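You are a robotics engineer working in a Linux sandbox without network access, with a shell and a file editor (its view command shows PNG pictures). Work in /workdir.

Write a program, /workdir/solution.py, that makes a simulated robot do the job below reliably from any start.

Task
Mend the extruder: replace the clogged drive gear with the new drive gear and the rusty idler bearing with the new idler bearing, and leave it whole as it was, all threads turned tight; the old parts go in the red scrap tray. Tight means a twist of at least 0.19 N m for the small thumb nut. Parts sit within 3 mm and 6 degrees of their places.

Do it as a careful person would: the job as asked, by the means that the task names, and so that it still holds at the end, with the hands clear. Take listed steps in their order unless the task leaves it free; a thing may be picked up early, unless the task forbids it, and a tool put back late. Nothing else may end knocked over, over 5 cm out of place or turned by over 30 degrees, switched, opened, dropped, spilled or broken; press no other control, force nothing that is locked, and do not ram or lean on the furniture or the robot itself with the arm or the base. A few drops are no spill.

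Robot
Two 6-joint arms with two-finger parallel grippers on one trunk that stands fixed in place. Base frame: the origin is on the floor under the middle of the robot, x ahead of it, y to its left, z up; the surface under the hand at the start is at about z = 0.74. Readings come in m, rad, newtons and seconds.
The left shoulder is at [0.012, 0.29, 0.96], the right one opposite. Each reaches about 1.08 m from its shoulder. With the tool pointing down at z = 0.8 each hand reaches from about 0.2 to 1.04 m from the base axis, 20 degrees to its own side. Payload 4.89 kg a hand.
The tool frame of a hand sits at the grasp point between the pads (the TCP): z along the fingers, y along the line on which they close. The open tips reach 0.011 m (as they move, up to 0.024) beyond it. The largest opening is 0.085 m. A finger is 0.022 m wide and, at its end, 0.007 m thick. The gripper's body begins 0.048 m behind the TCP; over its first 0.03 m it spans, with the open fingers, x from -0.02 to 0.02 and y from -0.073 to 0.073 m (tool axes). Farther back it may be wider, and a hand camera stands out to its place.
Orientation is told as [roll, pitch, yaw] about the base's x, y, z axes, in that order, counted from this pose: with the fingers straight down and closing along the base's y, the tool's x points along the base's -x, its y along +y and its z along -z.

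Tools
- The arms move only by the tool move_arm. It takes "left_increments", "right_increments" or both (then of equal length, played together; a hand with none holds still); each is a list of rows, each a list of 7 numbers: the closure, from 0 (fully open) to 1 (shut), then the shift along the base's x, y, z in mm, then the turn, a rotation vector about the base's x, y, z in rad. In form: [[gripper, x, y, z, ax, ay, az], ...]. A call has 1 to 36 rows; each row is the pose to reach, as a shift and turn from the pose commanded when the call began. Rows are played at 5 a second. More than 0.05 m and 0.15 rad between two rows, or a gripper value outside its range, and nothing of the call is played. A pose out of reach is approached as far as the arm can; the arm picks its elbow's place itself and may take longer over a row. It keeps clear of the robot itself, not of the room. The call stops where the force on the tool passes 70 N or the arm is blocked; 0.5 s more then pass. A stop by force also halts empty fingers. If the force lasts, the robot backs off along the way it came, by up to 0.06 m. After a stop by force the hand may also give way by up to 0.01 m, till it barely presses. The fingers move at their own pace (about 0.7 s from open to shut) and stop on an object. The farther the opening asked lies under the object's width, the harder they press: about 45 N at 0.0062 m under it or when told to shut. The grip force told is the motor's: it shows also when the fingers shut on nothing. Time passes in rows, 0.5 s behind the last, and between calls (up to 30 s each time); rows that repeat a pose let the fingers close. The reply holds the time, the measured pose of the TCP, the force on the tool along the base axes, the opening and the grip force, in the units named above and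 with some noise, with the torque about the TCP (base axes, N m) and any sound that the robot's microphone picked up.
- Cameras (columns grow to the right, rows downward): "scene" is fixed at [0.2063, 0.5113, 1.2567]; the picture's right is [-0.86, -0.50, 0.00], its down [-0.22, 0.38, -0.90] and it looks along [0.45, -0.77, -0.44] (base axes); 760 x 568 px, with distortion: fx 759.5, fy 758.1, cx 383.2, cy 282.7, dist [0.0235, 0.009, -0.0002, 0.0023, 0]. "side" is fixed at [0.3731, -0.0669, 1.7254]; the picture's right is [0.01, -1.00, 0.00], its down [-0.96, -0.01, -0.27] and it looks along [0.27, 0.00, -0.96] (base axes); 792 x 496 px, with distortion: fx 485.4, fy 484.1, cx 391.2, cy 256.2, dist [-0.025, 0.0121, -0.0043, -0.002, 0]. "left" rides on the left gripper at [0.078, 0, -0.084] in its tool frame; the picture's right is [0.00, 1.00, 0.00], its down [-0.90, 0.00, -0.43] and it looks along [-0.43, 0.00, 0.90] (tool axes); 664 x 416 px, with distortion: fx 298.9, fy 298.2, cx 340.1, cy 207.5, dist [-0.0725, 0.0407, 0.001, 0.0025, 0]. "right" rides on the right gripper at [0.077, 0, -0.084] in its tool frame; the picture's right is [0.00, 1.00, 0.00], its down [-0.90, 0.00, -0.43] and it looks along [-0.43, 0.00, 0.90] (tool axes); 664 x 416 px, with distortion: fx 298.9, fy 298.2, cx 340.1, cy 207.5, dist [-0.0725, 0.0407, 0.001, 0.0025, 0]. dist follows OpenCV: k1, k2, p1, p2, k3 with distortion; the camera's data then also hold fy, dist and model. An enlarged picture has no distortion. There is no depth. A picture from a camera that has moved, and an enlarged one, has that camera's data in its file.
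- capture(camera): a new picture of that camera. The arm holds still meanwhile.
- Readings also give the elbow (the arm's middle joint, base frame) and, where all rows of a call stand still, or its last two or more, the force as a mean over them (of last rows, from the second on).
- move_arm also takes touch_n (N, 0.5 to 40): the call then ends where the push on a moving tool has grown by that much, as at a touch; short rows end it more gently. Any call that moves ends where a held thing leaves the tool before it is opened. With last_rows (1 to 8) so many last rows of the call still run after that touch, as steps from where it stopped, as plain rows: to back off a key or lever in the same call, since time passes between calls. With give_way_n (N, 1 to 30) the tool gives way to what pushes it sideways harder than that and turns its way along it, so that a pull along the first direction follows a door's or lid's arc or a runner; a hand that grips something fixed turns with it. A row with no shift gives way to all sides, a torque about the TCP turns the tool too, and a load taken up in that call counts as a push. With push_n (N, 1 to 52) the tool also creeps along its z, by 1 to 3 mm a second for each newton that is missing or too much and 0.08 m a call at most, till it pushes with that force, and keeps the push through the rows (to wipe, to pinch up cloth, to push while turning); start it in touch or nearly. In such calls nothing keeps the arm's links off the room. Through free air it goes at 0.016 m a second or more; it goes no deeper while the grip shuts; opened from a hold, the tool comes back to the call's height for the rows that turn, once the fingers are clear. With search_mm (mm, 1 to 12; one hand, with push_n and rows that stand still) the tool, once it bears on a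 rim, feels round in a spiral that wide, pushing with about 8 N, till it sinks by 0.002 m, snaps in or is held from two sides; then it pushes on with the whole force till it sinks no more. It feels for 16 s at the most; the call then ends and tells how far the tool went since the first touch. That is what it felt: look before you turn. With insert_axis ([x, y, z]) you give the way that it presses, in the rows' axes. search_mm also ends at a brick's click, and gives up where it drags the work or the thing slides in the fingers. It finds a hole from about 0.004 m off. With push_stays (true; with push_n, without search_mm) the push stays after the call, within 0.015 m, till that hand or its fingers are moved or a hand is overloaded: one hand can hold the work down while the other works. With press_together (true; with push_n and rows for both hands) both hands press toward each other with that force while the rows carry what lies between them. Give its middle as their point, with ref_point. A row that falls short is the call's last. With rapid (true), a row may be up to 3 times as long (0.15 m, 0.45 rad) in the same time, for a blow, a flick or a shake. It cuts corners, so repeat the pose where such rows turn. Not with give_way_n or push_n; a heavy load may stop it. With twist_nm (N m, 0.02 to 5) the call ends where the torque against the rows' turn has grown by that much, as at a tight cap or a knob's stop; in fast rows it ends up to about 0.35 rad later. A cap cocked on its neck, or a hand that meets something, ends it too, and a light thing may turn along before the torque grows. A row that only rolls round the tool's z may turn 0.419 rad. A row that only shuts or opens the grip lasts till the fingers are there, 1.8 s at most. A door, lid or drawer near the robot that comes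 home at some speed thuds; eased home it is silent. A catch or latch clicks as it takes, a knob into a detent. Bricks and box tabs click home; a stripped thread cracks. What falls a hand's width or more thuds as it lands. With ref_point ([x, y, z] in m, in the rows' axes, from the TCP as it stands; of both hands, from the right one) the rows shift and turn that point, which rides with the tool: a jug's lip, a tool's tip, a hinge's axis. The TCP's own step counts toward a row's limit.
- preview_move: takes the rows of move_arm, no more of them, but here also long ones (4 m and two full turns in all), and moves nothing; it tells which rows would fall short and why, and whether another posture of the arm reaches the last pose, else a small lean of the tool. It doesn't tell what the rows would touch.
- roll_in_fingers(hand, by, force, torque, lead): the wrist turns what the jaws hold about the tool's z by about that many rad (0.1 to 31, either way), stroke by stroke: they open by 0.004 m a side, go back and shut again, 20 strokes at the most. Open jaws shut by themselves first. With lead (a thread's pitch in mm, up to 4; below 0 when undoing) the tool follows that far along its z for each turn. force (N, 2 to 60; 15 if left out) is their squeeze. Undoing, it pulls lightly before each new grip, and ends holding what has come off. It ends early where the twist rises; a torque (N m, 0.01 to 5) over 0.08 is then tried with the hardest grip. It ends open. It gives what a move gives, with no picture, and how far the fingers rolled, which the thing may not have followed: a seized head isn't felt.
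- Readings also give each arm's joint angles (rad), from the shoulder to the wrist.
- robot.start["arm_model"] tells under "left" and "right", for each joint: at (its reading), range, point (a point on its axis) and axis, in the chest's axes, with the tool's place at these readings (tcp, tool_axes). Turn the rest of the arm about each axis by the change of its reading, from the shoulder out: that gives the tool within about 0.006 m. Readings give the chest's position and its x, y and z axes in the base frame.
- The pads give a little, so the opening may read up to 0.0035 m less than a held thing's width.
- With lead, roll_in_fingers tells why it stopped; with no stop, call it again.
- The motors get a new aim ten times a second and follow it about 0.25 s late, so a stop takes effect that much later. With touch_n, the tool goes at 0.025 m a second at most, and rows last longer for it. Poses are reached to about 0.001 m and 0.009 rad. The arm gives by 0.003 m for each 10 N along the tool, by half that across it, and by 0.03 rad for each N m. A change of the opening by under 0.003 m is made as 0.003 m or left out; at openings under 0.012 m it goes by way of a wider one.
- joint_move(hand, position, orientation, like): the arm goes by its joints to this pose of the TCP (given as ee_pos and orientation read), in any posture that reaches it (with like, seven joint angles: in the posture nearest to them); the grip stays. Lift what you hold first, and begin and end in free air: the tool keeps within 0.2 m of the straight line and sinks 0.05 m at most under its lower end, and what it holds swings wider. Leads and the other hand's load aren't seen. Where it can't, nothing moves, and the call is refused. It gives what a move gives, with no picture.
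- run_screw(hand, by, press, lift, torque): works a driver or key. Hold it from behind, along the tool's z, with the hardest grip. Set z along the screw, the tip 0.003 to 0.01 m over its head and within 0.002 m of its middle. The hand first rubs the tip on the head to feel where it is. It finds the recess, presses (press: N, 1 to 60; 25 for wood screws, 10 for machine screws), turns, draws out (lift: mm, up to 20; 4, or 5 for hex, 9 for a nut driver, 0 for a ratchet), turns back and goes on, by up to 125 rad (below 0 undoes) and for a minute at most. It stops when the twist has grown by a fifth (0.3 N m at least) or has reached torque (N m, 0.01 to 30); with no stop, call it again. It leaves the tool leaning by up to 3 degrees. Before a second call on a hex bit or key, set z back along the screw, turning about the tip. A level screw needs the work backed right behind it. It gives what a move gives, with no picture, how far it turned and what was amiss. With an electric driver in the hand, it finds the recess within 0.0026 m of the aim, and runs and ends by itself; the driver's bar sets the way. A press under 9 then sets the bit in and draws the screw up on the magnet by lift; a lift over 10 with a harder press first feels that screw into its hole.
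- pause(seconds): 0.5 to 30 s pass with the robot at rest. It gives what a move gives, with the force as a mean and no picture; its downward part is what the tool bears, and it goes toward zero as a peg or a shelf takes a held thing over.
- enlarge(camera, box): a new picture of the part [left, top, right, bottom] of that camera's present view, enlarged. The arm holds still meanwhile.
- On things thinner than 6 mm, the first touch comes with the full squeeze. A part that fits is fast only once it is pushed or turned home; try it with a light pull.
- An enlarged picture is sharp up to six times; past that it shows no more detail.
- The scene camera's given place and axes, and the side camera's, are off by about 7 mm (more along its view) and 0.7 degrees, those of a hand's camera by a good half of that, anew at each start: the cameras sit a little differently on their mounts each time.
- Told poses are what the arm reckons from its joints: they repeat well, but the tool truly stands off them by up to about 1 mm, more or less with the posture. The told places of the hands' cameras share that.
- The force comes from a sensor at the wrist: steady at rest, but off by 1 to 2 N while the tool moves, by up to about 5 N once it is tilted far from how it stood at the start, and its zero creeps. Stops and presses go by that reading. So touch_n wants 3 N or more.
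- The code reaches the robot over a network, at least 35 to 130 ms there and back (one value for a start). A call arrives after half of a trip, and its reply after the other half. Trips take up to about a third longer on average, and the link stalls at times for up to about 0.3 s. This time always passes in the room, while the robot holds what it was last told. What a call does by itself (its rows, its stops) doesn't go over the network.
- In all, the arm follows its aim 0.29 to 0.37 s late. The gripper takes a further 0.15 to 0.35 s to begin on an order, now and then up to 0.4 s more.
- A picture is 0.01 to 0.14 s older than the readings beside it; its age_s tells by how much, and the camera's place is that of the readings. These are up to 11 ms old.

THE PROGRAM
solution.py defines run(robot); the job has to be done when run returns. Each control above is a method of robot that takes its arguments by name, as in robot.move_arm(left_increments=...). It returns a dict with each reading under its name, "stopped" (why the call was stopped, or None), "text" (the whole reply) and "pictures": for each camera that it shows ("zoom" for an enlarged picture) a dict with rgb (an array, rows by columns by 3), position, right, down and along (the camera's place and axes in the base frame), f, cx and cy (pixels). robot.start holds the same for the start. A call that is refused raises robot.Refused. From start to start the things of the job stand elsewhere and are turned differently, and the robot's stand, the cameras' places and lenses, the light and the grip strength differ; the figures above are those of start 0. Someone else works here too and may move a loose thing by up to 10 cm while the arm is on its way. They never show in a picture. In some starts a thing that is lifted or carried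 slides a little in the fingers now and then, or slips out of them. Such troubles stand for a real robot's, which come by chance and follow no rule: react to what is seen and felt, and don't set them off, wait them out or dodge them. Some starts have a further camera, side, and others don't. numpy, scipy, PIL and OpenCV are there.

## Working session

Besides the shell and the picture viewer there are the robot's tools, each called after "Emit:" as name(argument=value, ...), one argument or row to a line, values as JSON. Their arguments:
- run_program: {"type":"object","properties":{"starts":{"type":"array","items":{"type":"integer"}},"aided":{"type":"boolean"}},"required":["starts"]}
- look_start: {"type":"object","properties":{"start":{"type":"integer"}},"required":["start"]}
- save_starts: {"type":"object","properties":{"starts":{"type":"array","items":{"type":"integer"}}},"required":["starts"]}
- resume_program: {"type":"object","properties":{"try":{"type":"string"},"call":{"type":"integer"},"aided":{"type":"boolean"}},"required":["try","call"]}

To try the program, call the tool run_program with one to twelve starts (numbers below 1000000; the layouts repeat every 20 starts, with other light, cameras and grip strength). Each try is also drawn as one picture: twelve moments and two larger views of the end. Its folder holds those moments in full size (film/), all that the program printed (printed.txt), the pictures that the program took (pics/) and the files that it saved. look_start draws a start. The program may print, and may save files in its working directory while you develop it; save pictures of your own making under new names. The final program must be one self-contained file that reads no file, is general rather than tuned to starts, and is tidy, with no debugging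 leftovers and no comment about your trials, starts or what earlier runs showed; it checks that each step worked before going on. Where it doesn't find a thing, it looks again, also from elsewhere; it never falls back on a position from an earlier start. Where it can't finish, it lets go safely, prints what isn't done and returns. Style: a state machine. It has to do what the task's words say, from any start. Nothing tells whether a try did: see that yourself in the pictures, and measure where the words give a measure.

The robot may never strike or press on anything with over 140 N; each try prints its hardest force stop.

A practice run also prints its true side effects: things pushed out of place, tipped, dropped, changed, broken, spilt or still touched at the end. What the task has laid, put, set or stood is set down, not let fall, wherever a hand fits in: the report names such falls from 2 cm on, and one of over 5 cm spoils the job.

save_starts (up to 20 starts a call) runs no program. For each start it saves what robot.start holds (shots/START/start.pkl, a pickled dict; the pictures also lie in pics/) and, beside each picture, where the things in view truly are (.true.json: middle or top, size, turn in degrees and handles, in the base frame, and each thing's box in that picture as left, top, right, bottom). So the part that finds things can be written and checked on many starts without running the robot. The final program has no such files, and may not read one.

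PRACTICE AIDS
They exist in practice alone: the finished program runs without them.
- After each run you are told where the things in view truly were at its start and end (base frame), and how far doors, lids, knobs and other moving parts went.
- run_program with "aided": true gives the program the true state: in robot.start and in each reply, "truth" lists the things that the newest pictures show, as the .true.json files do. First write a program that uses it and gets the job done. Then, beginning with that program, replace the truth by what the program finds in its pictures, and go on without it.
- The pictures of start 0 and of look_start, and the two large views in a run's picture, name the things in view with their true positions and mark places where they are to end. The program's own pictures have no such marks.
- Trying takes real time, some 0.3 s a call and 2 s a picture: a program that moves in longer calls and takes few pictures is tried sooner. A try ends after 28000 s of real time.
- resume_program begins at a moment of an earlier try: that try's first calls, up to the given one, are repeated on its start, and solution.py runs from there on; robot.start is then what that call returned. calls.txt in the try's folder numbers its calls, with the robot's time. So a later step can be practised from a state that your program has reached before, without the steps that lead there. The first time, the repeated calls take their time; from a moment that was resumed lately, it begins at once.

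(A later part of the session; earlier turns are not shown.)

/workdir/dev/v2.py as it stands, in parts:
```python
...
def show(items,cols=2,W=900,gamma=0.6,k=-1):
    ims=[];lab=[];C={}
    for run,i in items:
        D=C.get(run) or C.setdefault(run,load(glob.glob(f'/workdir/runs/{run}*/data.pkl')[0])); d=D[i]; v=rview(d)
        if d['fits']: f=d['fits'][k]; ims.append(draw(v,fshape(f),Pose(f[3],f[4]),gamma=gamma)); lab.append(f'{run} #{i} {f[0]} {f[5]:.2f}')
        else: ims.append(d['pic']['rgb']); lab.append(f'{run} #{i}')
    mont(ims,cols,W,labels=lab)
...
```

Emit:
run_program(
  starts=[201,206,207,208,209,210],
  aided=true,
)

```text
start 201: the program ran to its end; ended at 971 s after 452 calls; force stops 0; side effects: none; picture: runs/025_start201/film.png
truly, at the start (base frame, m): extruder body middle [0.543, -0.109, 0.787], turned -40.0 degrees; new drive gear middle [0.597, 0.295, 0.751], turned 151.0 degrees; new idler bearing middle [0.568, 0.046, 0.745], turned -31.0 degrees; extruder cover middle [0.543, -0.109, 0.807], turned -40.0 degrees; small thumb nut middle [0.515, -0.085, 0.826], turned -40.0 degrees; small thumb nut middle [0.572, -0.132, 0.826], turned -40.0 degrees; clogged drive gear middle [0.535, -0.102, 0.801], turned -40.0 degrees; rusty idler bearing middle [0.552, -0.116, 0.801], turned -40.0 degrees; red scrap tray top [0.643, -0.321, 0.744], turned -93.0 degrees; extruder spares tray middle [0.612, 0.215, 0.744], turned -102.0 degrees; scrap tray middle [0.643, -0.321, 0.752], turned -93.0 degrees; leaflet middle [0.837, -0.023, 0.873], turned -93.0 degrees
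truly, at the end (base frame, m): extruder body middle [0.542, -0.109, 0.787], turned -36.0 degrees; new drive gear middle [0.533, -0.103, 0.801], turned 113.0 degrees; new idler bearing middle [0.551, -0.116, 0.801], turned -66.0 degrees; extruder cover middle [0.542, -0.109, 0.807], turned -36.0 degrees; small thumb nut middle [0.512, -0.087, 0.826], turned 148.0 degrees; small thumb nut middle [0.572, -0.131, 0.826], turned -140.0 degrees; clogged drive gear middle [0.641, -0.343, 0.751], turned -9.0 degrees; rusty idler bearing middle [0.649, -0.309, 0.749], turned 0.0 degrees; red scrap tray top [0.643, -0.321, 0.744], turned -93.0 degrees; scrap tray middle [0.643, -0.321, 0.752], turned -93.0 degrees; extruder spares tray middle [0.612, 0.215, 0.744], turned -102.0 degrees
[131] 312.3 trouble at 'scrap the clogged gear': the clogged gear slipped out of the right hand
[205] 470.0 trouble at 'scrap the rusty bearing': the rusty bearing slipped out of the right hand
[264] 591.1 trouble at 'fit the cover': the cover slipped out of the right hand
[351] 786.9 trouble at 'tighten the second thumb nut': the second thumb nut slipped out of the right hand
[414] 916.5 trouble at 'tighten the second thumb nut': the second thumb nut is not on its stud
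real 1176 cpu 42 pics 93

start 206: the program ran to its end; ended at 641 s after 264 calls; force stops 0; side effects: ex gear old was dropped, not set down; picture: runs/025_start206/film.png
truly, at the start (base frame, m): extruder body middle [0.474, 0.077, 0.787], turned -70.0 degrees; new drive gear middle [0.623, 0.112, 0.747], turned -5.0 degrees; new idler bearing middle [0.594, 0.393, 0.749], turned -38.0 degrees; extruder cover middle [0.474, 0.077, 0.807], turned -70.0 degrees; small thumb nut middle [0.461, 0.112, 0.826], turned -70.0 degrees; small thumb nut middle [0.487, 0.042, 0.826], turned -70.0 degrees; clogged drive gear middle [0.47, 0.087, 0.801], turned -70.0 degrees; rusty idler bearing middle [0.478, 0.067, 0.801], turned -70.0 degrees; red scrap tray top [0.569, -0.101, 0.744], turned -63.0 degrees; extruder spares tray middle [0.568, 0.344, 0.744], turned -89.0 degrees; scrap tray middle [0.569, -0.101, 0.752], turned -63.0 degrees; leaflet middle [0.793, 0.064, 0.873], turned -85.0 degrees
truly, at the end (base frame, m): extruder body middle [0.473, 0.077, 0.787], turned -70.0 degrees; new drive gear middle [0.623, 0.112, 0.747], turned -5.0 degrees; new idler bearing middle [0.594, 0.393, 0.749], turned -38.0 degrees; extruder cover middle [0.455, -0.275, 0.753], turned -70.0 degrees; small thumb nut middle [0.424, -0.155, 0.746], turned -115.0 degrees; small thumb nut middle [0.411, -0.065, 0.746], turned 156.0 degrees; clogged drive gear middle [0.545, -0.058, 0.753], turned 44.0 degrees; rusty idler bearing middle [0.579, -0.12, 0.749], turned 0.0 degrees; red scrap tray top [0.569, -0.101, 0.744], turned -63.0 degrees; extruder spares tray middle [0.568, 0.344, 0.744], turned -89.0 degrees
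[136] 312.1 trouble at 'scrap the clogged gear': the clogged gear slipped out of the right hand
[211] 484.5 trouble at 'fit the new gear': the left hand met something on its way
[218] 506.8 trouble at 'fit the new gear': the left hand met something on its way
[225] 525.6 trouble at 'fit the new gear': the left hand met something on its way
[232] 544.0 trouble at 'fit the new gear': the left hand met something on its way
[239] 566.4 trouble at 'fit the new gear': the left hand met something on its way
[246] 589.7 trouble at 'fit the new gear': the left hand met something on its way
[253] 614.0 trouble at 'fit the new gear': the left hand met something on its way
[260] 631.5 trouble at 'fit the new gear': the left hand met something on its way
[264] 641.0 NOT DONE: fit the new gear
[264] 641.0 NOT DONE: fit the new bearing
[264] 641.0 NOT DONE: fit the cover
[264] 641.0 NOT DONE: tighten the first thumb nut
[264] 641.0 NOT DONE: tighten the second thumb nut
[264] 641.0 NOT DONE: check that the first thumb nut is still tight
[264] 641.0 NOT DONE: check that the old parts are in the scrap tray
real 740 cpu 87 pics 51

start 207: the program ran to its end; ended at 826 s after 382 calls; force stops 0; side effects: none; picture: runs/025_start207/film.png
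truly, at the start (base frame, m): extruder body middle [0.628, -0.01, 0.787], turned -51.0 degrees; new drive gear middle [0.658, 0.135, 0.747], turned -49.0 degrees; new idler bearing middle [0.48, 0.215, 0.745], turned 1.0 degrees; extruder cover middle [0.628, -0.01, 0.807], turned -51.0 degrees; small thumb nut middle [0.604, 0.019, 0.826], turned -51.0 degrees; small thumb nut middle [0.651, -0.039, 0.826], turned -51.0 degrees; clogged drive gear middle [0.621, -0.001, 0.801], turned -51.0 degrees; rusty idler bearing middle [0.635, -0.018, 0.801], turned -51.0 degrees; red scrap tray top [0.677, -0.211, 0.744], turned -90.0 degrees; extruder spares tray middle [0.658, 0.298, 0.744], turned -92.0 degrees; scrap tray middle [0.677, -0.211, 0.752], turned -90.0 degrees; leaflet middle [0.881, 0.058, 0.873], turned -93.0 degrees
truly, at the end (base frame, m): extruder body middle [0.625, -0.011, 0.787], turned -51.0 degrees; new drive gear middle [0.618, -0.003, 0.801], turned -104.0 degrees; new idler bearing middle [0.632, -0.02, 0.801], turned -50.0 degrees; extruder cover middle [0.625, -0.011, 0.807], turned -51.0 degrees; small thumb nut middle [0.602, 0.018, 0.826], turned -107.0 degrees; small thumb nut middle [0.648, -0.04, 0.826], turned -148.0 degrees; clogged drive gear middle [0.677, -0.233, 0.751], turned -4.0 degrees; rusty idler bearing middle [0.678, -0.188, 0.749], turned 0.0 degrees; red scrap tray top [0.677, -0.211, 0.744], turned -90.0 degrees; extruder spares tray middle [0.658, 0.298, 0.744], turned -92.0 degrees
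[191] 426.7 trouble at 'fit the new gear': the new gear slipped out of the left hand
real 1013 cpu 25 pics 71

start 208: the program ran to its end; ended at 999 s after 482 calls; force stops 0; side effects: none; picture: runs/025_start208/film.png
truly, at the start (base frame, m): extruder body middle [0.562, 0.012, 0.787], turned -120.0 degrees; new drive gear middle [0.723, 0.006, 0.747], turned 169.0 degrees; new idler bearing middle [0.622, -0.1, 0.745], turned -160.0 degrees; extruder cover middle [0.562, 0.012, 0.807], turned -120.0 degrees; small thumb nut middle [0.581, 0.045, 0.826], turned -120.0 degrees; small thumb nut middle [0.544, -0.02, 0.826], turned -120.0 degrees; clogged drive gear middle [0.568, 0.022, 0.801], turned -120.0 degrees; rusty idler bearing middle [0.557, 0.003, 0.801], turned -120.0 degrees; red scrap tray top [0.652, -0.274, 0.744], turned -89.0 degrees; scrap tray middle [0.652, -0.274, 0.752], turned -89.0 degrees; extruder spares tray middle [0.677, 0.266, 0.744], turned -109.0 degrees
truly, at the end (base frame, m): extruder body middle [0.56, 0.014, 0.787], turned -121.0 degrees; new drive gear middle [0.566, 0.023, 0.801], turned -120.0 degrees; new idler bearing middle [0.554, 0.005, 0.801], turned 111.0 degrees; extruder cover middle [0.56, 0.014, 0.807], turned -121.0 degrees; small thumb nut middle [0.579, 0.046, 0.826], turned -131.0 degrees; small thumb nut middle [0.541, -0.018, 0.826], turned 140.0 degrees; clogged drive gear middle [0.687, -0.286, 0.751], turned -167.0 degrees; rusty idler bearing middle [0.652, -0.252, 0.749], turned -157.0 degrees; red scrap tray top [0.652, -0.274, 0.744], turned -89.0 degrees; scrap tray middle [0.652, -0.274, 0.752], turned -89.0 degrees; extruder spares tray middle [0.677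, 0.266, 0.744], turned -109.0 degrees
[131] 309.1 trouble at 'scrap the clogged gear': the clogged gear slipped out of the right hand
[185] 428.0 trouble at 'scrap the rusty bearing': the rusty bearing slipped out of the right hand
[212] 477.5 trouble at 'fit the new gear': the new gear slipped out of the left hand
[274] 597.2 trouble at 'fit the cover': the cover slipped out of the right hand
[303] 654.6 trouble at 'fit the cover': the cover is not in its seat
[324] 693.1 trouble at 'tighten the first thumb nut': the first thumb nut slipped out of the right hand
[344] 722.4 trouble at 'tighten the first thumb nut': the first thumb nut slipped out of the right hand
real 1181 cpu 42 pics 97

start 209: the program ran to its end; ended at 1342 s after 645 calls; force stops 0; side effects: none; picture: runs/025_start209/film.png
truly, at the start (base frame, m): extruder body middle [0.634, 0.015, 0.787], turned -140.0 degrees; new drive gear middle [0.626, 0.23, 0.751], turned -22.0 degrees; new idler bearing middle [0.463, 0.048, 0.745], turned -83.0 degrees; extruder cover middle [0.634, 0.015, 0.807], turned -140.0 degrees; small thumb nut middle [0.662, 0.039, 0.826], turned -140.0 degrees; small thumb nut middle [0.606, -0.009, 0.826], turned -140.0 degrees; clogged drive gear middle [0.642, 0.022, 0.801], turned -140.0 degrees; rusty idler bearing middle [0.625, 0.008, 0.801], turned -140.0 degrees; red scrap tray top [0.66, -0.27, 0.744], turned -99.0 degrees; scrap tray middle [0.66, -0.27, 0.752], turned -99.0 degrees; extruder spares tray middle [0.688, 0.247, 0.744], turned -77.0 degrees; leaflet middle [0.931, 0.0, 0.873], turned -97.0 degrees
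truly, at the end (base frame, m): extruder body middle [0.634, 0.014, 0.787], turned -139.0 degrees; new drive gear middle [0.626, 0.23, 0.751], turned -22.0 degrees; new idler bearing middle [0.463, 0.048, 0.745], turned -83.0 degrees; extruder cover middle [0.604, -0.01, 0.795], turned -128.0 degrees; small thumb nut middle [0.56, -0.127, 0.746], turned 86.0 degrees; small thumb nut middle [0.501, -0.052, 0.746], turned 83.0 degrees; clogged drive gear middle [0.643, 0.021, 0.801], turned -139.0 degrees; rusty idler bearing middle [0.626, 0.007, 0.801], turned -139.0 degrees; red scrap tray top [0.66, -0.27, 0.744], turned -99.0 degrees; scrap tray middle [0.66, -0.27, 0.752], turned -99.0 degrees; extruder spares tray middle [0.688, 0.247, 0.744], turned -77.0 degrees
[112] 273.5 trouble at 'take the cover off': the cover slipped out of the right hand
[189] 425.4 trouble at 'take the cover off': cannot find the cover
[265] 578.8 trouble at 'take the cover off': cannot find the cover
[341] 737.9 trouble at 'take the cover off': cannot find the cover
[418] 893.2 trouble at 'take the cover off': cannot find the cover
[493] 1040.6 trouble at 'take the cover off': cannot find the cover
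[569] 1187.1 trouble at 'take the cover off': cannot find the cover
[644] 1333.3 trouble at 'take the cover off': cannot find the cover
[645] 1341.7 NOT DONE: take the cover off
[645] 1341.7 NOT DONE: tell the gear's end from the bearing's
[645] 1341.7 NOT DONE: scrap the clogged gear
[645] 1341.7 NOT DONE: scrap the rusty bearing
[645] 1341.7 NOT DONE: fit the new gear
[645] 1341.7 NOT DONE: fit the new bearing
[645] 1341.7 NOT DONE: fit the cover
[645] 1341.7 NOT DONE: tighten the first thumb nut
[645] 1341.7 NOT DONE: tighten the second thumb nut
[645] 1341.7 NOT DONE: check that the first thumb nut is still tight
[645] 1341.7 NOT DONE: check that the old parts are in the scrap tray
real 1832 cpu 729 pics 417

start 210: the program ran to its end; ended at 727 s after 348 calls; force stops 0; side effects: ex idler old was dropped, not set down; picture: runs/025_start210/film.png
truly, at the start (base frame, m): extruder body middle [0.602, -0.018, 0.787], turned -106.0 degrees; new drive gear middle [0.491, -0.139, 0.747], turned 64.0 degrees; new idler bearing middle [0.508, -0.024, 0.745], turned -97.0 degrees; extruder cover middle [0.602, -0.018, 0.807], turned -106.0 degrees; small thumb nut middle [0.612, 0.018, 0.826], turned -106.0 degrees; small thumb nut middle [0.591, -0.053, 0.826], turned -106.0 degrees; clogged drive gear middle [0.605, -0.007, 0.801], turned -106.0 degrees; rusty idler bearing middle [0.599, -0.028, 0.801], turned -106.0 degrees; red scrap tray top [0.58, -0.292, 0.744], turned -108.0 degrees; extruder spares tray middle [0.593, 0.207, 0.744], turned -99.0 degrees; scrap tray middle [0.58, -0.292, 0.752], turned -108.0 degrees
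truly, at the end (base frame, m): extruder body middle [0.601, -0.018, 0.787], turned -107.0 degrees; new drive gear middle [0.604, -0.007, 0.801], turned 146.0 degrees; new idler bearing middle [0.598, -0.028, 0.801], turned -120.0 degrees; extruder cover middle [0.6, -0.018, 0.807], turned -107.0 degrees; small thumb nut middle [0.519, 0.031, 0.753], turned 109.0 degrees; small thumb nut middle [0.518, 0.0, 0.752], turned -67.0 degrees; clogged drive gear middle [0.572, -0.313, 0.751], turned 180.0 degrees; rusty idler bearing middle [0.597, -0.282, 0.749], turned -179.0 degrees; red scrap tray top [0.58, -0.292, 0.744], turned -108.0 degrees; scrap tray middle [0.58, -0.292, 0.752], turned -108.0 degrees; extruder spares tray middle [0.593, 0.207, 0.744], turned -99.0 degrees
[96] 234.5 trouble at 'take the second thumb nut off': the second thumb nut slipped out of the right hand
[173] 379.8 trouble at 'scrap the rusty bearing': the rusty bearing slipped out of the right hand
[191] 415.2 trouble at 'fit the new gear': the new gear is not where it was
[225] 479.9 trouble at 'fit the new bearing': the new bearing slipped out of the right hand
[283] 589.2 trouble at 'tighten the first thumb nut': the first thumb nut slipped out of the right hand
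[296] 614.1 trouble at 'tighten the first thumb nut': the fingers met something on their way to the first thumb nut
[304] 631.5 trouble at 'tighten the first thumb nut': the fingers met something on their way to the first thumb nut
[312] 648.4 trouble at 'tighten the first thumb nut': the fingers met something on their way to the first thumb nut
[320] 665.9 trouble at 'tighten the first thumb nut': the fingers met something on their way to the first thumb nut
[328] 683.4 trouble at 'tighten the first thumb nut': the fingers met something on their way to the first thumb nut
[336] 700.7 trouble at 'tighten the first thumb nut': the fingers met something on their way to the first thumb nut
[344] 718.2 trouble at 'tighten the first thumb nut': the fingers met something on their way to the first thumb nut
[348] 726.6 NOT DONE: tighten the first thumb nut
[348] 726.6 NOT DONE: tighten the second thumb nut
[348] 726.6 NOT DONE: check that the first thumb nut is still tight
[348] 726.6 NOT DONE: check that the old parts are in the scrap tray
real 850 cpu 68 pics 81
```

```bash
cd /workdir; python3 dev/lg.py 025_start206 205 219 190; echo; python3 dev/lg.py 025_start210 280 305 190; grep -h DROP runs/025*/log.txt
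```

```text
[205] 465.1 r set_fingers<let_go<set_down 1  p [585.7,-120.5,768.1] o [-0.003] F [0.7,0.9,0.2] Tz 0.01 w 30.0 0.1  
[206] 466.0 r move<set_down<scrap_part 1  p [585.4,-120.6,798.2] o [-0.003] F [0.8,0.9,-0.7] Tz 0.0 w 30.0 0.1  
## [206] 466.0 done: scrap the rusty bearing
[207] 469.8 r move<travel<rest 13  p [479.6,-460.0,1070.2] o [0.005] F [0.6,1.0,-0.3] Tz -0.01 w 29.5 0.2  
[208] 474.3 l move<travel<go 19  p [789.9,67.0,894.2] o [0.361] F [-0.8,-0.1,1.8] Tz -0.03 w 37.9 0.0  
[209] pic #43 make_out<measure_part<pick GEAR q 0.6 [796.43,73.0,747.88] rpy [-91.2,-67.5,-170.5]
[210] 482.9 l move<travel<go 22  p [797.9,61.9,895.0] o [1.716] F [-2.2,0.0,4.1] Tz -0.02 w 37.9 0.1  
[211] 484.5 l move<pick<fetch 22  p [798.0,62.2,882.4] e [-0.0,0.1,85.1] o [1.716] F [0.1,0.1,-0.2] Tz -0.03 w 30.0 0.0 STOP5 touch
## [211] 484.5 trouble at 'fit the new gear': the left hand met something on its way
[212] 485.8 l set_fingers<withdraw<free_hands 1  p [797.7,62.1,882.6] o [1.716] F [-0.6,-0.1,0.4] Tz -0.04 w 37.9 0.2  
[213] 488.8 l feel<withdraw<free_hands 12 {'touch_n': 7.0} p [798.2,61.9,927.7] o [1.716] F [0.3,0.2,-0.4] Tz -0.03 w 37.9 0.0  
[214] 489.7 l move<withdraw<free_hands 1  p [798.2,61.9,927.6] o [1.716] F [0.4,0.3,-0.2] Tz -0.03 w 37.9 0.1  
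[215] 497.8 l move<travel<go 35  p [797.4,70.5,894.4] o [-1.424] F [0.6,-0.3,-0.2] Tz -0.01 w 37.9 0.2  
[216] pic #44 make_out<measure_part<pick GEAR q 0.48 [797.97,67.7,743.73] rpy [-20.2,-42.7,-71.5]
[217] 505.0 l move<travel<go 16  p [797.3,76.5,894.4] o [-0.979] F [0.5,-0.3,-0.2] Tz -0.01 w 37.9 0.1  
[218] 506.8 l move<pick<fetch 22  p [796.9,76.1,876.0] e [-0.4,-0.1,80.8] o [-0.979] F [0.1,-0.2,0.0] Tz -0.01 w 30.0 0.1 STOP6 touch
## [218] 506.8 trouble at 'fit the new gear': the left hand met something on its way
[219] 507.9 l set_fingers<withdraw<free_hands 1  p [796.7,76.1,876.3] o [-0.979] F [-0.4,-0.4,0.1] Tz -0.02 w 37.9 0.0  

[280] 583.7 r feel<close_on<pick 11  p [425.0,-80.4,764.9] o [0.002] F [-1.1,0.5,0.7] Tz 0.01 w 38.0 0.1  
[281] 584.9 r set_fingers<close_on<pick 1  p [424.9,-80.4,765.0] o [0.002] F [-1.1,0.5,0.8] Tz 0.0 w 24.8 43.1  
## [281] DROP first thumb nut [548.0,-60.0,875.0]
[282] 587.7 r move<travel<go 11  p [589.8,-53.9,895.1] o [0.002] F [-1.2,0.9,0.6] Tz -0.01 w 33.7 0.1  heard: thud
[283] 589.2 r move<travel<go 1  p [589.8,-53.9,895.1] o [0.002] F [-1.1,0.8,0.4] Tz 0.0 w 0.0 34.7  
## [283] 589.2 trouble at 'tighten the first thumb nut': the first thumb nut slipped out of the right hand
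[284] 590.6 r set_fingers<let_go<withdraw 1  p [589.8,-53.9,895.1] o [0.002] F [-1.2,0.7,0.4] Tz 0.01 w 34.0 0.1  
[285] 591.8 r move<travel<go 3  p [589.8,-53.8,895.1] o [0.002] F [-1.3,0.5,0.3] Tz 0.0 w 50.0 0.0  
[286] pic #63 locate<measure_body<visit BODY q 0.81 [600.35,-18.4,739.7] rpy [0.0,0.0,-106.6]
[287] pic #64 look_at_peg<seek<recover NUT q 0.19 [589.79,-53.74,820.12] rpy [0.0,0.0,-81.6]
[288] 594.7 r move<travel<go 8  p [569.8,-40.1,1159.6] o [0.002,-0.051,-0.005] F [-1.2,0.8,1.2] Tz 0.0 w 84.8 0.2  
[289] pic #65 full
[290] pic #66 make_out<spot<find NUT q 0.8 [512.47,28.4,756.88] rpy [-94.2,-66.0,-67.1]
[291] 600.6 r move<travel<rest 10  p [479.5,-460.2,1069.7] o [-0.002] F [-1.6,0.6,0.5] Tz -0.02 w 84.8 0.2  
[292] 603.9 l move<travel<go 13  p [514.1,28.5,895.2] o [0.335] F [-0.4,-1.3,-1.0] Tz 0.01 w 45.5 0.0  
[293] pic #67 make_out<measure_part<pick NUT q 0.94 [525.33,33.51,752.11] rpy [-87.3,-54.8,106.9]
[294] 611.1 l move<pick<fetch 21  p [515.9,30.4,801.5] o [0.335] F [-0.3,-0.0,-0.6] Tz 0.02 w 37.6 0.1  
[295] pic #68 make_out<measure_part<pick NUT q 0.96 [525.58,33.73,751.98] rpy [0.4,-88.5,18.6]
[296] 614.1 l feel<close_on<pick 11  p [516.7,30.3,787.0] e [0.4,-0.2,15.7] o [0.335] F [-0.8,-0.5,-0.7] Tz 0.02 w 37.6 0.0 STOP8 touch
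## [296] 614.1 trouble at 'tighten the first thumb nut': the fingers met something on their way to the first thumb nut
[297] 615.3 l set_fingers<withdraw<free_hands 1  p [516.7,30.3,787.0] o [0.335] F [-0.7,-0.4,-0.7] Tz 0.01 w 45.5 0.0  
[298] 618.3 l feel<withdraw<free_hands 12 {'touch_n': 7.0} p [516.5,30.3,832.3] o [0.335] F [-0.9,-0.5,-1.0] Tz 0.0 w 45.5 0.0  
[299] 619.1 l move<withdraw<free_hands 1  p [516.4,30.3,832.2] o [0.335] F [-0.8,-0.5,-0.9] Tz -0.01 w 45.5 0.1  
[300] 621.3 l move<travel<go 6  p [516.2,30.6,895.2] o [0.326] F [-0.9,-0.5,-0.7] Tz 0.0 w 45.5 0.0  
[301] pic #69 make_out<measure_part<pick NUT q 0.9 [525.37,33.7,751.59] rpy [-33.7,-87.9,52.8]
[302] 628.5 l move<pick<fetch 21  p [516.0,30.4,800.8] o [0.326] F [-0.8,-0.1,-0.5] Tz 0.03 w 37.6 0.1  
[303] pic #70 make_out<measure_part<pick NUT q 0.95 [525.49,34.05,752.05] rpy [-87.5,-54.2,107.0]
[304] 631.5 l feel<close_on<pick 10  p [515.9,31.2,786.6] e [-0.3,0.4,15.2] o [0.335] F [-1.2,-0.1,0.1] Tz 0.02 w 37.6 0.1 STOP7 touch
## [304] 631.5 trouble at 'tighten the first thumb nut': the fingers met something on their way to the first thumb nut
[305] 632.7 l set_fingers<withdraw<free_hands 1  p [515.9,31.1,786.6] o [0.335] F [-1.0,-0.4,-0.4] Tz 0.01 w 45.5 0.1  
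## [129] DROP clogged gear [529.0, -97.0, 895.0]
## [203] DROP rusty bearing [651.0, -299.0, 814.0]
## [262] DROP cover [430.0, -298.0, 833.0]
## [349] DROP second thumb nut [512.0, -87.0, 895.0]
## [134] DROP clogged gear [575.0, -116.0, 835.0]
## [189] DROP new gear [652.0, 116.0, 826.0]
## [183] DROP rusty bearing [646.0, -205.0, 895.0]
## [272] DROP cover [471.0, -184.0, 815.0]
## [322] DROP first thumb nut [465.0, -48.0, 841.0]
## [342] DROP first thumb nut [414.0, -61.0, 815.0]
## [110] DROP cover [540.0, -63.0, 895.0]
## [94] DROP second thumb nut [487.0, 12.0, 841.0]
## [171] DROP rusty bearing [579.0, -271.0, 814.0]
## [223] DROP new bearing [597.0, -29.0, 895.0]
## [281] DROP first thumb nut [548.0, -60.0, 875.0]
```

```bash
cd /workdir; sed -i "s/if d\['fits'\]: f=d\['fits'\]\[k\];/if d['fits']: f=max(d['fits'],key=lambda f:f[5]);/" dev/v2.py; python3 dev/lg.py 025_start209 108 135 150 | grep -v "move<trav"; python3 dev/lg.py 025_start208 274 312 190 | grep -v "move<trav"
```

```text
[108] 263.9 r draw_off<take_cover_off 3  p [634.8,13.6,836.5] o [0.714] F [-0.0,-0.1,-0.6] Tz -0.01 w 31.9 38.4  
[109] 265.3 r draw_off<take_cover_off 3  p [634.9,13.8,838.3] o [0.714] F [0.0,-0.1,-1.0] Tz 0.0 w 31.9 38.9  
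[110] 269.4 r feel<draw_off<take_cover_off 17 {'touch_n': 6.0} p [634.9,13.8,879.6] o [0.714] F [0.2,-0.1,-0.6] Tz 0.0 w 31.9 39.3  
## [110] DROP cover [540.0,-63.0,895.0]
## [112] 273.5 trouble at 'take the cover off': the cover slipped out of the right hand
[113] 274.9 r set_fingers<let_go<withdraw 1  p [501.6,-93.5,895.3] o [0.716] F [0.2,-0.3,-0.1] Tz 0.0 w 39.9 0.1  
[115] pic #19 full
[116] pic #20 make_out<spot<find COVER q 0.1 [540.58,-163.3,749.81] rpy [-64.1,-2.4,33.8]
[117] pic #21 make_out<spot<find COVER q 0.09 [527.11,-16.44,762.19] rpy [68.2,9.0,15.0]
[118] pic #22 make_out<spot<find COVER q 0.09 [599.59,-113.98,746.25] rpy [-67.3,5.1,47.7]
[119] pic #23 make_out<spot<find COVER q 0.07 [468.59,-54.58,745.16] rpy [68.6,-6.8,39.3]
[121] pic #24 full
[122] pic #25 make_out<spot<find COVER q 0.09 [542.18,-48.68,743.47] rpy [-67.9,-1.8,21.5]
[123] pic #26 make_out<spot<find COVER q 0.09 [544.39,-165.08,738.68] rpy [-61.6,-3.8,35.3]
[124] pic #27 make_out<spot<find COVER q 0.08 [562.98,-83.03,744.91] rpy [66.6,11.7,46.9]
[126] pic #28 full
[127] pic #29 make_out<spot<find COVER q 0.24 [630.22,-31.78,759.58] rpy [-64.8,3.6,41.9]
[128] pic #30 make_out<spot<find COVER q 0.13 [580.96,-50.04,752.72] rpy [-172.6,-2.6,49.3]
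[129] pic #31 make_out<spot<find COVER q 0.07 [578.01,-105.18,749.52] rpy [-65.1,-1.6,122.4]
[130] pic #32 make_out<spot<find COVER q 0.08 [497.44,-11.37,739.86] rpy [61.3,4.8,66.4]
[132] pic #33 full
[133] pic #34 make_out<spot<find COVER q 0.21 [578.48,-11.37,789.56] rpy [60.8,-3.7,71.8]
[134] pic #35 make_out<spot<find COVER q 0.23 [642.07,25.34,791.73] rpy [-64.3,-3.4,39.6]
[135] pic #36 make_out<spot<find COVER q 0.14 [542.14,-42.72,768.6] rpy [-179.1,-0.1,8.5]
## [274] 597.2 trouble at 'fit the cover': the cover slipped out of the right hand
[275] 598.7 r set_fingers<let_go<withdraw 1  p [476.4,-137.3,830.0] o [1.053] F [-0.2,-0.2,-0.1] Tz 0.0 w 40.2 0.1  
[276] 599.9 r set_fingers<withdraw<free_hands 1  p [476.4,-137.3,830.1] o [1.053] F [-0.2,-0.2,-0.1] Tz 0.0 w 48.0 0.0  
[277] 603.0 r feel<withdraw<free_hands 12 {'touch_n': 7.0} p [476.1,-137.5,875.7] o [1.053] F [0.5,0.0,-0.6] Tz -0.01 w 48.0 0.0  
[278] 603.8 r move<withdraw<free_hands 1  p [476.0,-137.5,875.6] o [1.053] F [0.4,-0.1,-0.5] Tz -0.02 w 48.0 0.0  
[280] pic #51 full
[281] pic #52 make_out<spot<find COVER q 0.64 [469.18,-186.31,738.86] rpy [0.0,0.0,60.2]
[283] pic #53 make_out<measure_part<pick COVER q 0.71 [468.79,-185.42,739.26] rpy [0.0,0.0,60.3]
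[284] 617.9 r move<pick<fetch 20  p [468.8,-186.0,809.5] o [1.054] F [0.1,-0.0,-0.1] Tz 0.02 w 44.1 0.0  
[285] pic #54 make_out<measure_part<pick COVER q 0.72 [469.03,-185.65,739.57] rpy [0.0,0.0,60.3]
[286] 620.8 r feel<close_on<pick 10  p [469.5,-185.8,779.8] o [1.054] F [-0.1,-0.2,0.0] Tz 0.02 w 44.1 0.1  
[287] 622.7 r set_fingers<close_on<pick 1  p [469.5,-185.7,779.8] o [1.054] F [-0.2,-0.2,0.2] Tz 0.01 w 32.0 46.1  
[289] pic #55 locate<measure_body<visit BODY q 0.74 [561.37,14.21,739.6] rpy [0.0,0.0,-120.0]
[290] pic #56 measure_grip<put_on<fit_part COVER q 0.77 [-1.17,0.62,-40.48] rpy [0.0,0.1,-0.1]
[291] 628.7 r move<put_on<fit_part 5  p [562.7,14.5,879.2] o [1.052] F [0.2,0.0,-0.4] Tz 0.01 w 32.0 45.6  
[292] 632.4 r feel<put_on<fit_part 33  p [562.2,14.2,858.8] e [-0.2,-0.6,28.7] o [1.052] F [-0.1,0.2,-0.2] Tz -0.01 w 32.0 45.7 STOP16 touch
[293] 636.7 r push<put_on<fit_part 18 {'push_n': 12,'insert_axis': [0,0,-1]} p [562.1,14.3,833.9] e [-0.1,0.1,-24.9] o [1.051] F [-2.6,-3.5,7.8] Tz -0.02 w 32.0 45.9  
[294] 637.9 r push<put_on<fit_part 3 {'touch_n': 40} p [562.2,14.2,833.9] e [0.0,0.0,-2.6] o [1.051] F [-4.8,-2.4,8.6] Tz -0.06 w 32.0 45.7  
[295] 639.2 r push<put_on<fit_part 3 {'touch_n': 40} p [562.1,14.2,833.9] e [-0.1,0.0,-2.8] o [1.052] F [-0.3,0.1,1.0] Tz 0.01 w 32.0 45.9  
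[296] 640.4 r set_fingers<let_go<put_on 1  p [562.1,14.2,833.8] o [1.052] F [-0.1,0.3,0.4] Tz 0.02 w 37.8 0.0  
[298] pic #57 locate<measure_body<visit BODY q 0.62 [561.34,14.15,739.6] rpy [0.0,0.0,-120.1]
[299] 646.0 r move<press_home<fit_part 12  p [562.0,14.3,849.4] o [1.047] F [3.0,-0.6,0.7] Tz 0.13 w 32.0 45.6  
[300] 647.7 r feel<press_home<fit_part 5  p [561.8,14.5,840.3] o [1.047] F [2.5,-0.6,2.5] Tz 0.15 w 32.0 45.4  
[301] 651.9 r push<press_home<fit_part 18 {'push_n': 12,'insert_axis': [0,0,-1]} p [561.7,14.5,840.1] o [1.046] F [0.3,-1.5,11.1] Tz 0.1 w 32.0 46.1  
[302] 653.4 r push<press_home<fit_part 4 {'touch_n': 40} p [561.7,14.4,840.1] e [0.4,0.2,-3.6] o [1.046] F [2.0,-0.4,4.1] Tz 0.08 w 32.0 45.5  
[303] 654.6 r push<press_home<fit_part 3 {'touch_n': 40} p [561.7,14.4,840.1] e [0.4,0.2,-1.4] o [1.047] F [2.7,0.1,1.9] Tz 0.12 w 32.0 45.8  
## [303] 654.6 trouble at 'fit the cover': the cover is not in its seat
[304] 655.9 r set_fingers<withdraw<free_hands 1  p [561.5,14.5,839.5] o [1.048] F [1.2,-0.1,0.9] Tz 0.01 w 40.6 0.1  
[305] 659.0 r feel<withdraw<free_hands 12 {'touch_n': 7.0} p [561.1,14.6,884.6] o [1.048] F [0.0,0.1,-0.3] Tz -0.01 w 40.6 0.1  
[306] 659.8 r move<withdraw<free_hands 1  p [561.1,14.6,884.4] o [1.048] F [0.1,0.0,-0.2] Tz -0.01 w 40.6 0.2  
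[308] pic #58 locate<measure_body<visit BODY q 0.64 [561.03,14.16,739.6] rpy [0.0,0.0,-120.1]
[309] pic #59 look_at_peg<seek<recover COVER q 0.78 [560.44,14.19,793.68] rpy [0.0,0.0,-120.1]
[311] pic #60 locate<measure_body<visit BODY q 0.66 [561.38,14.31,739.6] rpy [0.0,0.0,-120.1]
[312] 667.2 r move<press_home<fit_part 11  p [561.1,14.5,849.4] o [1.047] F [0.3,0.2,0.3] Tz 0.02 w 12.5 0.0  
```

```bash
cd /workdir; grep -m14 "fit \|pic" runs/025_start206/log.txt | cut -c1-140; python3 dev/lg.py 025_start206 4 14 150;  python3 dev/lg.py 025_start210 96 106 150; python3 dev/v2.py 3 440 025_start206:2,4 025_start209:28,33,34 025_start210:66,67,68 025_start206:43
```

```text
[5] pic #0 capture None
[7] pic #1 capture None
[9] pic #2 capture None
    fit locate<locate_flat<spot LEAFLET q 0.48 [697.05, 50.18, 743.46] rpy [0.0, -60.0, 5.0]
    fit locate<locate_flat<spot LEAFLET q 0.48 [697.05, 50.17, 743.45] rpy [-0.0, -60.0, 5.0]
    fit locate<locate_flat<spot LEAFLET q 0.24 [475.05, 343.62, 743.22] rpy [-0.0, -60.0, -0.1]
    fit locate<locate_flat<spot LEAFLET q 0.21 [475.1, 343.64, 743.22] rpy [-0.0, -60.0, -0.1]
    fit locate<locate_flat<spot LEAFLET q 0.33 [734.43, -220.84, 738.03] rpy [-0.0, -60.0, 6.8]
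    fit locate<locate_flat<spot LEAFLET q 0.32 [734.42, -220.99, 738.44] rpy [0.0, -60.0, 6.9]
    fit locate<locate_flat<spot LEAFLET q 0.2 [829.17, 278.22, 741.58] rpy [-0.0, -60.0, -32.7]
    fit locate<locate_flat<spot LEAFLET q 0.23 [829.16, 278.2, 741.62] rpy [0.0, -60.0, -32.6]
[10] pic #3 enlarge [339, 0, 500, 101]
    fit locate<spot<find BODY q 0.71 [474.53, 73.51, 738.29] rpy [0.0, 0.0, 110.3]
    fit locate<spot<find BODY q 0.72 [474.52, 73.54, 738.25] rpy [0.0, 0.0, 110.3]
[4] 5.6 r move<travel<go 5  p [569.7,-40.0,1160.0] o [-0.002,-0.051,0.0] F [-0.1,0.4,0.2] Tz 0.01 w 85.2 0.0  
[5] pic #0 full
[6] 7.3 r move<travel<go 5  p [599.9,-40.6,1159.8] o [0.004,0.298,0.002] F [-0.3,0.5,0.7] Tz 0.0 w 85.2 0.0  
[7] pic #1 full
## [7] 7.3 done: look over the table
[8] 9.2 r move<travel<go 5  p [569.6,-39.9,1160.0] o [0.001,-0.051,0.002] F [0.6,-0.0,-0.1] Tz 0.0 w 85.2 0.1  
[9] pic #2 full locate<locate_flat<spot LEAFLET q 0.48 [697.05,50.18,743.46] rpy [0.0,-60.0,5.0]
[10] pic #3 locate<locate_flat<spot SPARES_TRAY q 0.8 [566.2,337.41,734.77] rpy [0.0,0.0,90.9]
[11] pic #4 make_out<spot<find GEAR q 0.53 [789.08,66.52,747.74] rpy [-94.4,-75.3,-65.5]
[12] pic #5 make_out<spot<find BEARING q 0.72 [596.0,387.9,742.22] rpy [0.0,0.0,-0.7]
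[13] 20.2 r move<travel<go 5  p [599.8,-40.1,1160.2] o [0.0,0.302,0.002] F [-0.4,0.2,0.6] Tz -0.02 w 85.2 0.0  
[14] pic #6 full locate<locate_flat<spot LEAFLET q 1.0 [693.88,50.58,739.8] rpy [0.0,-60.0,4.8]
## [14] 20.2 done: find everything
[96] 234.5 r move<travel<go 1  p [445.6,10.4,823.7] o [3.13] F [0.1,0.6,0.5] Tz 0.01 w 0.0 34.9  
## [96] 234.5 trouble at 'take the second thumb nut off': the second thumb nut slipped out of the right hand
[97] 236.0 r set_fingers<let_go<withdraw 1  p [445.6,10.4,823.6] o [3.13] F [0.1,0.6,0.5] Tz 0.01 w 34.0 0.1  
[98] 237.0 r set_fingers<withdraw<free_hands 1  p [445.6,10.5,823.6] o [3.13] F [0.0,0.6,0.5] Tz 0.01 w 41.9 0.1  
[99] 240.0 r feel<withdraw<free_hands 12 {'touch_n': 7.0} p [445.6,10.5,868.1] o [3.13] F [-1.0,0.1,0.1] Tz 0.01 w 41.9 0.1  
[100] 240.8 r move<withdraw<free_hands 1  p [445.6,10.5,868.0] o [3.13] F [-0.8,0.2,0.0] Tz 0.01 w 41.9 0.1  
[101] 246.9 r move<travel<go 27  p [570.2,-39.7,1159.4] o [0.0,-0.051,0.0] F [-1.2,0.3,0.4] Tz -0.03 w 85.1 0.0  
[102] pic #17 full
[103] pic #18 make_out<spot<find NUT q 0.6 [529.7,16.24,758.37] rpy [-102.6,-76.7,122.7]
## [103] 246.9 done: take the second thumb nut off
[104] 253.2 r move<travel<go 12  p [601.3,-18.5,894.8] o [1.28] F [-0.5,0.3,-0.3] Tz 0.02 w 43.9 0.1  
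[105] pic #19 locate<measure_body<visit BODY q 0.78 [600.96,-18.46,739.7] rpy [0.0,0.0,73.8]
[106] 255.9 r move<take_cover_off 9  p [601.5,-18.5,853.2] o [1.288] F [-1.0,0.8,0.3] Tz 0.01 w 43.9 0.0  
```

View /workdir/dev/a.png

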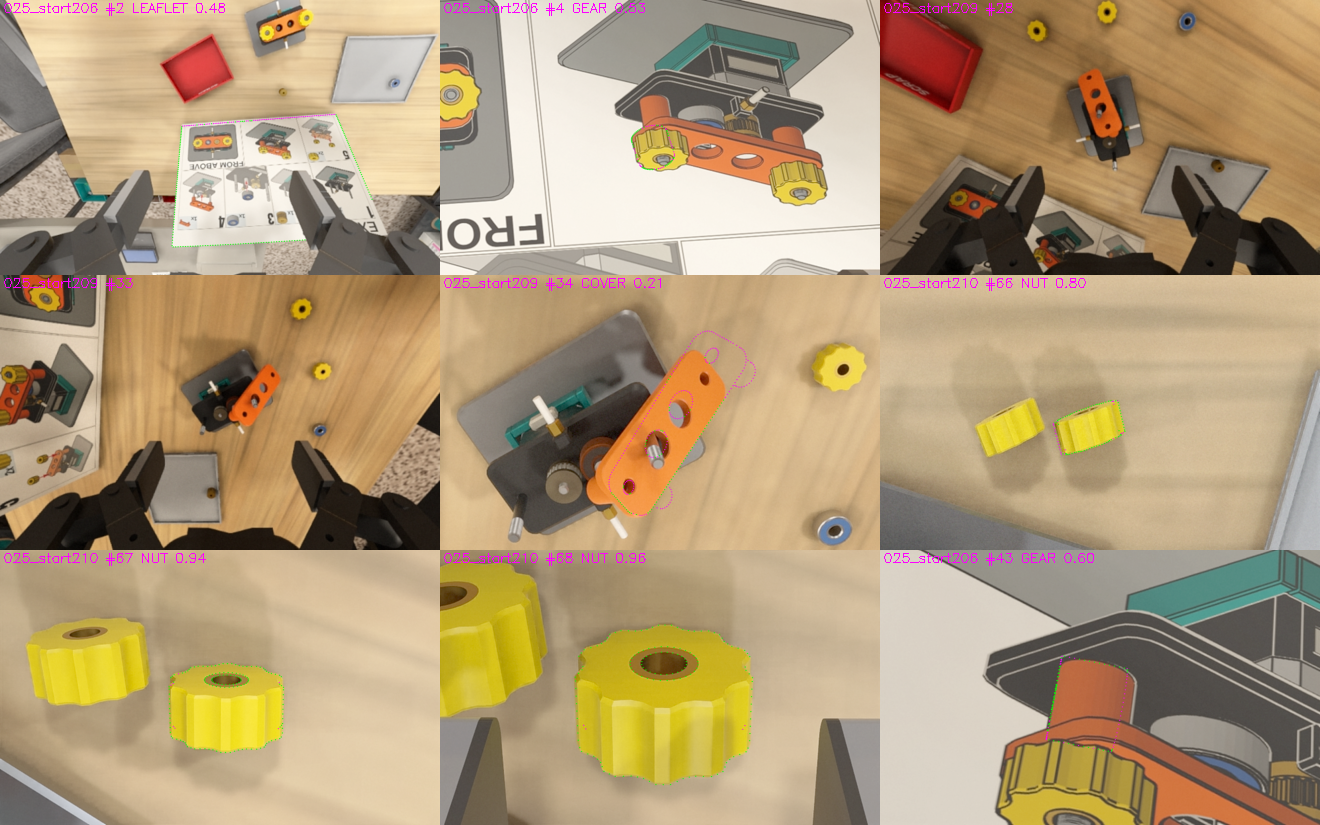

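```bash
cd /workdir; ls runs | sed 's/_.*//' | uniq -c | tr '\n' ' '; for f in runs/0{1,2}*/log.txt; do case $f in *025_*) continue;; esac; grep -q "left the tool.*" $f && { grep -B3 "w 0.0 .*left the tool" $f | grep -v "fit \|pic" | tail -3| sed -e 's/stopped in row \([0-9]*\).*/STOP\1/; s/, /,/g; s/ o \[[^]]*\]//; s/ F \[.*Tz [^ ]*//' | cut -c1-150 | sed "s|^|$(echo $f | cut -c6-17) |"; }; done
```

```text
      1 002       1 003       1 004       1 005       1 006       1 007       1 008       1 009       1 010       1 011       1 012       1 013       1 014       4 017      12 018       6 019       1 020       1 021      12 022       1 023       6 024       6 025 019_start101 [190] 416.8 r draw_off<scrap_part 3  p [554.2,-117.5,823.8] e [-0.3,0.1,-9.7] w 22.1 43.1  
019_start101 [191] 418.1 r draw_off<scrap_part 3  p [554.2,-117.2,825.7] e [-0.3,0.4,-9.8] w 22.1 42.9  
019_start101 [192] 419.3 r draw_off<scrap_part 7  p [554.1,-118.3,844.2] e [-0.4,-0.7,-8.7] w 0.0 34.5 STOP4
022_start101 [214] 469.1 l move<travel<hover 15  p [636.2,245.9,894.9] e [104.2,347.4,0.4] w 0.0 35.1 STOP5
022_start111 [185] 399.8 r move<travel<hover 17  p [729.5,-63.9,894.3] e [127.5,-153.4,0.2] w 0.0 31.4 STOP5
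022_start116 [203] 459.6 l move<travel<hover 15  p [672.7,324.2,894.6] e [-77.1,336.0,-0.4] w 0.0 31.3 STOP4
022_start117 [90] 227.5 r draw_off<take_nut_off 3  p [565.8,-126.6,857.4] e [0.2,0.0,-1.0] w 24.9 48.2  
022_start117 [91] 228.9 r feel<draw_off<take_nut_off 4 {'touch_n': 4.0} p [565.8,-126.4,867.0] e [0.2,0.2,-0.2] w 24.9 47.9  
022_start117 [92] 233.4 r move<travel<hover 26  p [458.6,-148.2,894.9] e [33.6,6.8,-0.4] w 0.0 39.1 STOP19
024_start203 [183] 422.6 r draw_off<scrap_part 3  p [577.9,-2.7,839.4] e [0.4,-0.0,-0.0] w 22.1 40.1  
024_start203 [184] 423.5 r feel<draw_off<scrap_part 1 {'touch_n': 6.0} p [578.0,-2.8,841.5] e [0.5,-0.1,0.3] w 22.1 40.3  
024_start203 [185] 427.2 r move<travel<go 18  p [670.5,-268.3,894.7] e [-3.4,10.8,0.4] w 0.0 32.9 STOP16
```

```bash
cd /workdir; for f in runs/0{1,2}*/log.txt; do case $f in *025_*) continue;; esac; grep -n -i "thud\|slipped" $f | head -2 | sed -e 's/stopped in row \([0-9]*\)[^|]*/STOP\1 /; s/, /,/g; s/ o \[[^]]*\]//; s/ F \[.*Tz [^ ]*//' | cut -c1-150 | sed "s|^|$(echo $f | cut -c6-17) |"; done; for r in 022_start101:214 022_start111:185 022_start116:203 022_start110:224; do python3 dev/lg.py ${r%:*} $((${r#*:}-2)) ${r#*:} 120; done;  python3 dev/lg.py 025_start201 405 416 150 | grep -v "move<trav"
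```

```text
019_start101 249:## 419.3 trouble at 'scrap the rusty bearing': the rusty bearing slipped out of the right hand
019_start101 252:## 429.8 could not clear the right hand: the rusty bearing slipped out of the right hand
019_start105 175:## 287.8 trouble at 'scrap the clogged gear': the clogged gear slipped out of the right hand
022_start101 297:## 469.1 trouble at 'fit the new gear': the new gear slipped out of the left hand
022_start111 261:## 399.8 trouble at 'fit the new gear': the new gear slipped out of the right hand
022_start115 177:[124] 282.8 r set_fingers<let_go<set_down 1  p [335.3,-229.5,780.4] e [0.0,0.0,0.0] w 41.0 0.1  heard: thud
022_start116 279:## 459.6 trouble at 'fit the new gear': the new gear slipped out of the left hand
022_start117 138:[92] 233.4 r move<travel<hover 26  p [458.6,-148.2,894.9] e [33.6,6.8,-0.4] w 0.0 39.1 STOP19 
022_start117 139:## 233.4 trouble at 'take the second thumb nut off': the second thumb nut slipped out of the right hand
024_start203 258:[185] 427.2 r move<travel<go 18  p [670.5,-268.3,894.7] e [-3.4,10.8,0.4] w 0.0 32.9 STOP16 
024_start203 259:## [185] 427.2 trouble at 'scrap the rusty bearing': the rusty bearing slipped out of the right hand
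[212] 466.4 l feel<close_on<pick 8  p [636.4,249.0,773.3] o [-0.004] F [-0.2,-0.4,-0.7] Tz -0.02 w 30.0 0.0  
[213] 467.7 l set_fingers<close_on<pick 1  p [636.4,248.9,773.4] o [-0.004] F [0.1,-0.2,-0.4] Tz -0.02 w 17.9 43.0  
[214] 469.1 l move<travel<hover 15  p [636.2,245.9,894.9] e [104.2,347.4,0.4] o [-0.004] F [-0.5,-0.4,-0.6] Tz -0.02 w 0
## 469.1 trouble at 'fit the new gear': the new gear slipped out of the left hand
[183] 397.1 r feel<close_on<pick 8  p [731.1,-65.3,768.8] o [-0.002] F [0.4,-0.2,0.6] Tz 0.0 w 29.5 0.1  
[184] 398.3 r set_fingers<close_on<pick 1  p [731.1,-65.3,768.9] o [-0.002] F [0.2,-0.4,0.7] Tz 0.0 w 18.0 39.2  
[185] 399.8 r move<travel<hover 17  p [729.5,-63.9,894.3] e [127.5,-153.4,0.2] o [0.014] F [0.4,-0.4,-0.3] Tz -0.02 w 0.
## 399.8 trouble at 'fit the new gear': the new gear slipped out of the right hand
[201] 456.7 l feel<close_on<pick 8  p [673.6,324.3,774.2] o [0.0] F [0.4,-0.1,0.2] Tz 0.01 w 30.0 0.0  
[202] 458.3 l set_fingers<close_on<pick 1  p [673.6,324.3,774.1] o [0.0] F [0.4,0.1,0.2] Tz 0.02 w 17.9 39.1  
[203] 459.6 l move<travel<hover 15  p [672.7,324.2,894.6] e [-77.1,336.0,-0.4] o [0.0] F [0.1,0.6,-0.3] Tz 0.01 w 0.0 31
## 459.6 trouble at 'fit the new gear': the new gear slipped out of the left hand
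[222] pic #35 best<locate<pick COVER q 0.87 [394.47,40.17,739.46] rpy [0.0,0.0,73.8]
[223] 483.4 l move<pick<fetch 5  p [394.3,40.2,803.3] o [1.29] F [0.4,0.6,-0.3] Tz 0.0 w 44.0 0.0  
[224] pic #36
## 483.4 trouble at 'put the cover on': the cover was not where it had been best<locate<pick COVER q 0.02 [396.44,37.99,
[405] 902.7 r tighten<put_nut_on 2  p [512.5,-87.4,845.5] o [3.119] F [0.3,-0.9,-0.9] Tz -0.01 w 33.2 0.0  
[406] 904.3 r set_fingers<tighten<put_nut_on 1  p [512.5,-87.6,845.6] o [3.119] F [0.3,-1.6,-0.6] Tz 0.0 w 24.8 36.4  
[407] 905.5 r tighten<put_nut_on 2  p [512.5,-87.6,845.6] o [3.079] F [1.1,-1.0,-0.2] Tz 0.22 w 24.8 36.7  
[408] 906.7 r tighten<put_nut_on 2  p [512.5,-87.5,845.6] o [3.032] F [0.7,-0.8,-0.4] Tz 0.2 w 24.8 37.0  
[409] 907.9 r tighten<put_nut_on 2  p [512.5,-87.5,845.6] o [2.977] F [-0.4,-0.9,0.3] Tz 0.28 w 24.8 36.7  
[410] 909.1 r tighten<put_nut_on 2  p [512.1,-87.5,845.8] o [2.93] F [0.8,-0.4,-0.7] Tz 0.35 w 24.8 37.0  
[411] 910.5 r set_fingers<tighten<put_nut_on 1  p [512.1,-87.5,845.8] o [2.922] F [0.7,-0.4,-0.7] Tz -0.01 w 33.6 0.0  
[413] pic #77 locate<measure_body<visit BODY q 0.4 [543.15,-109.92,740.0] rpy [0.0,0.0,-35.3]
[414] pic #78 look_at_peg<measure_nut<put_nut_on NUT q 0.25 [512.92,-88.44,819.81] rpy [0.0,0.0,-19.9]
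## [414] 916.5 trouble at 'tighten the second thumb nut': the second thumb nut is not on its stud
[416] pic #79 locate<measure_body<visit BODY q 0.84 [541.92,-109.22,740.0] rpy [0.0,0.0,-35.6]
```

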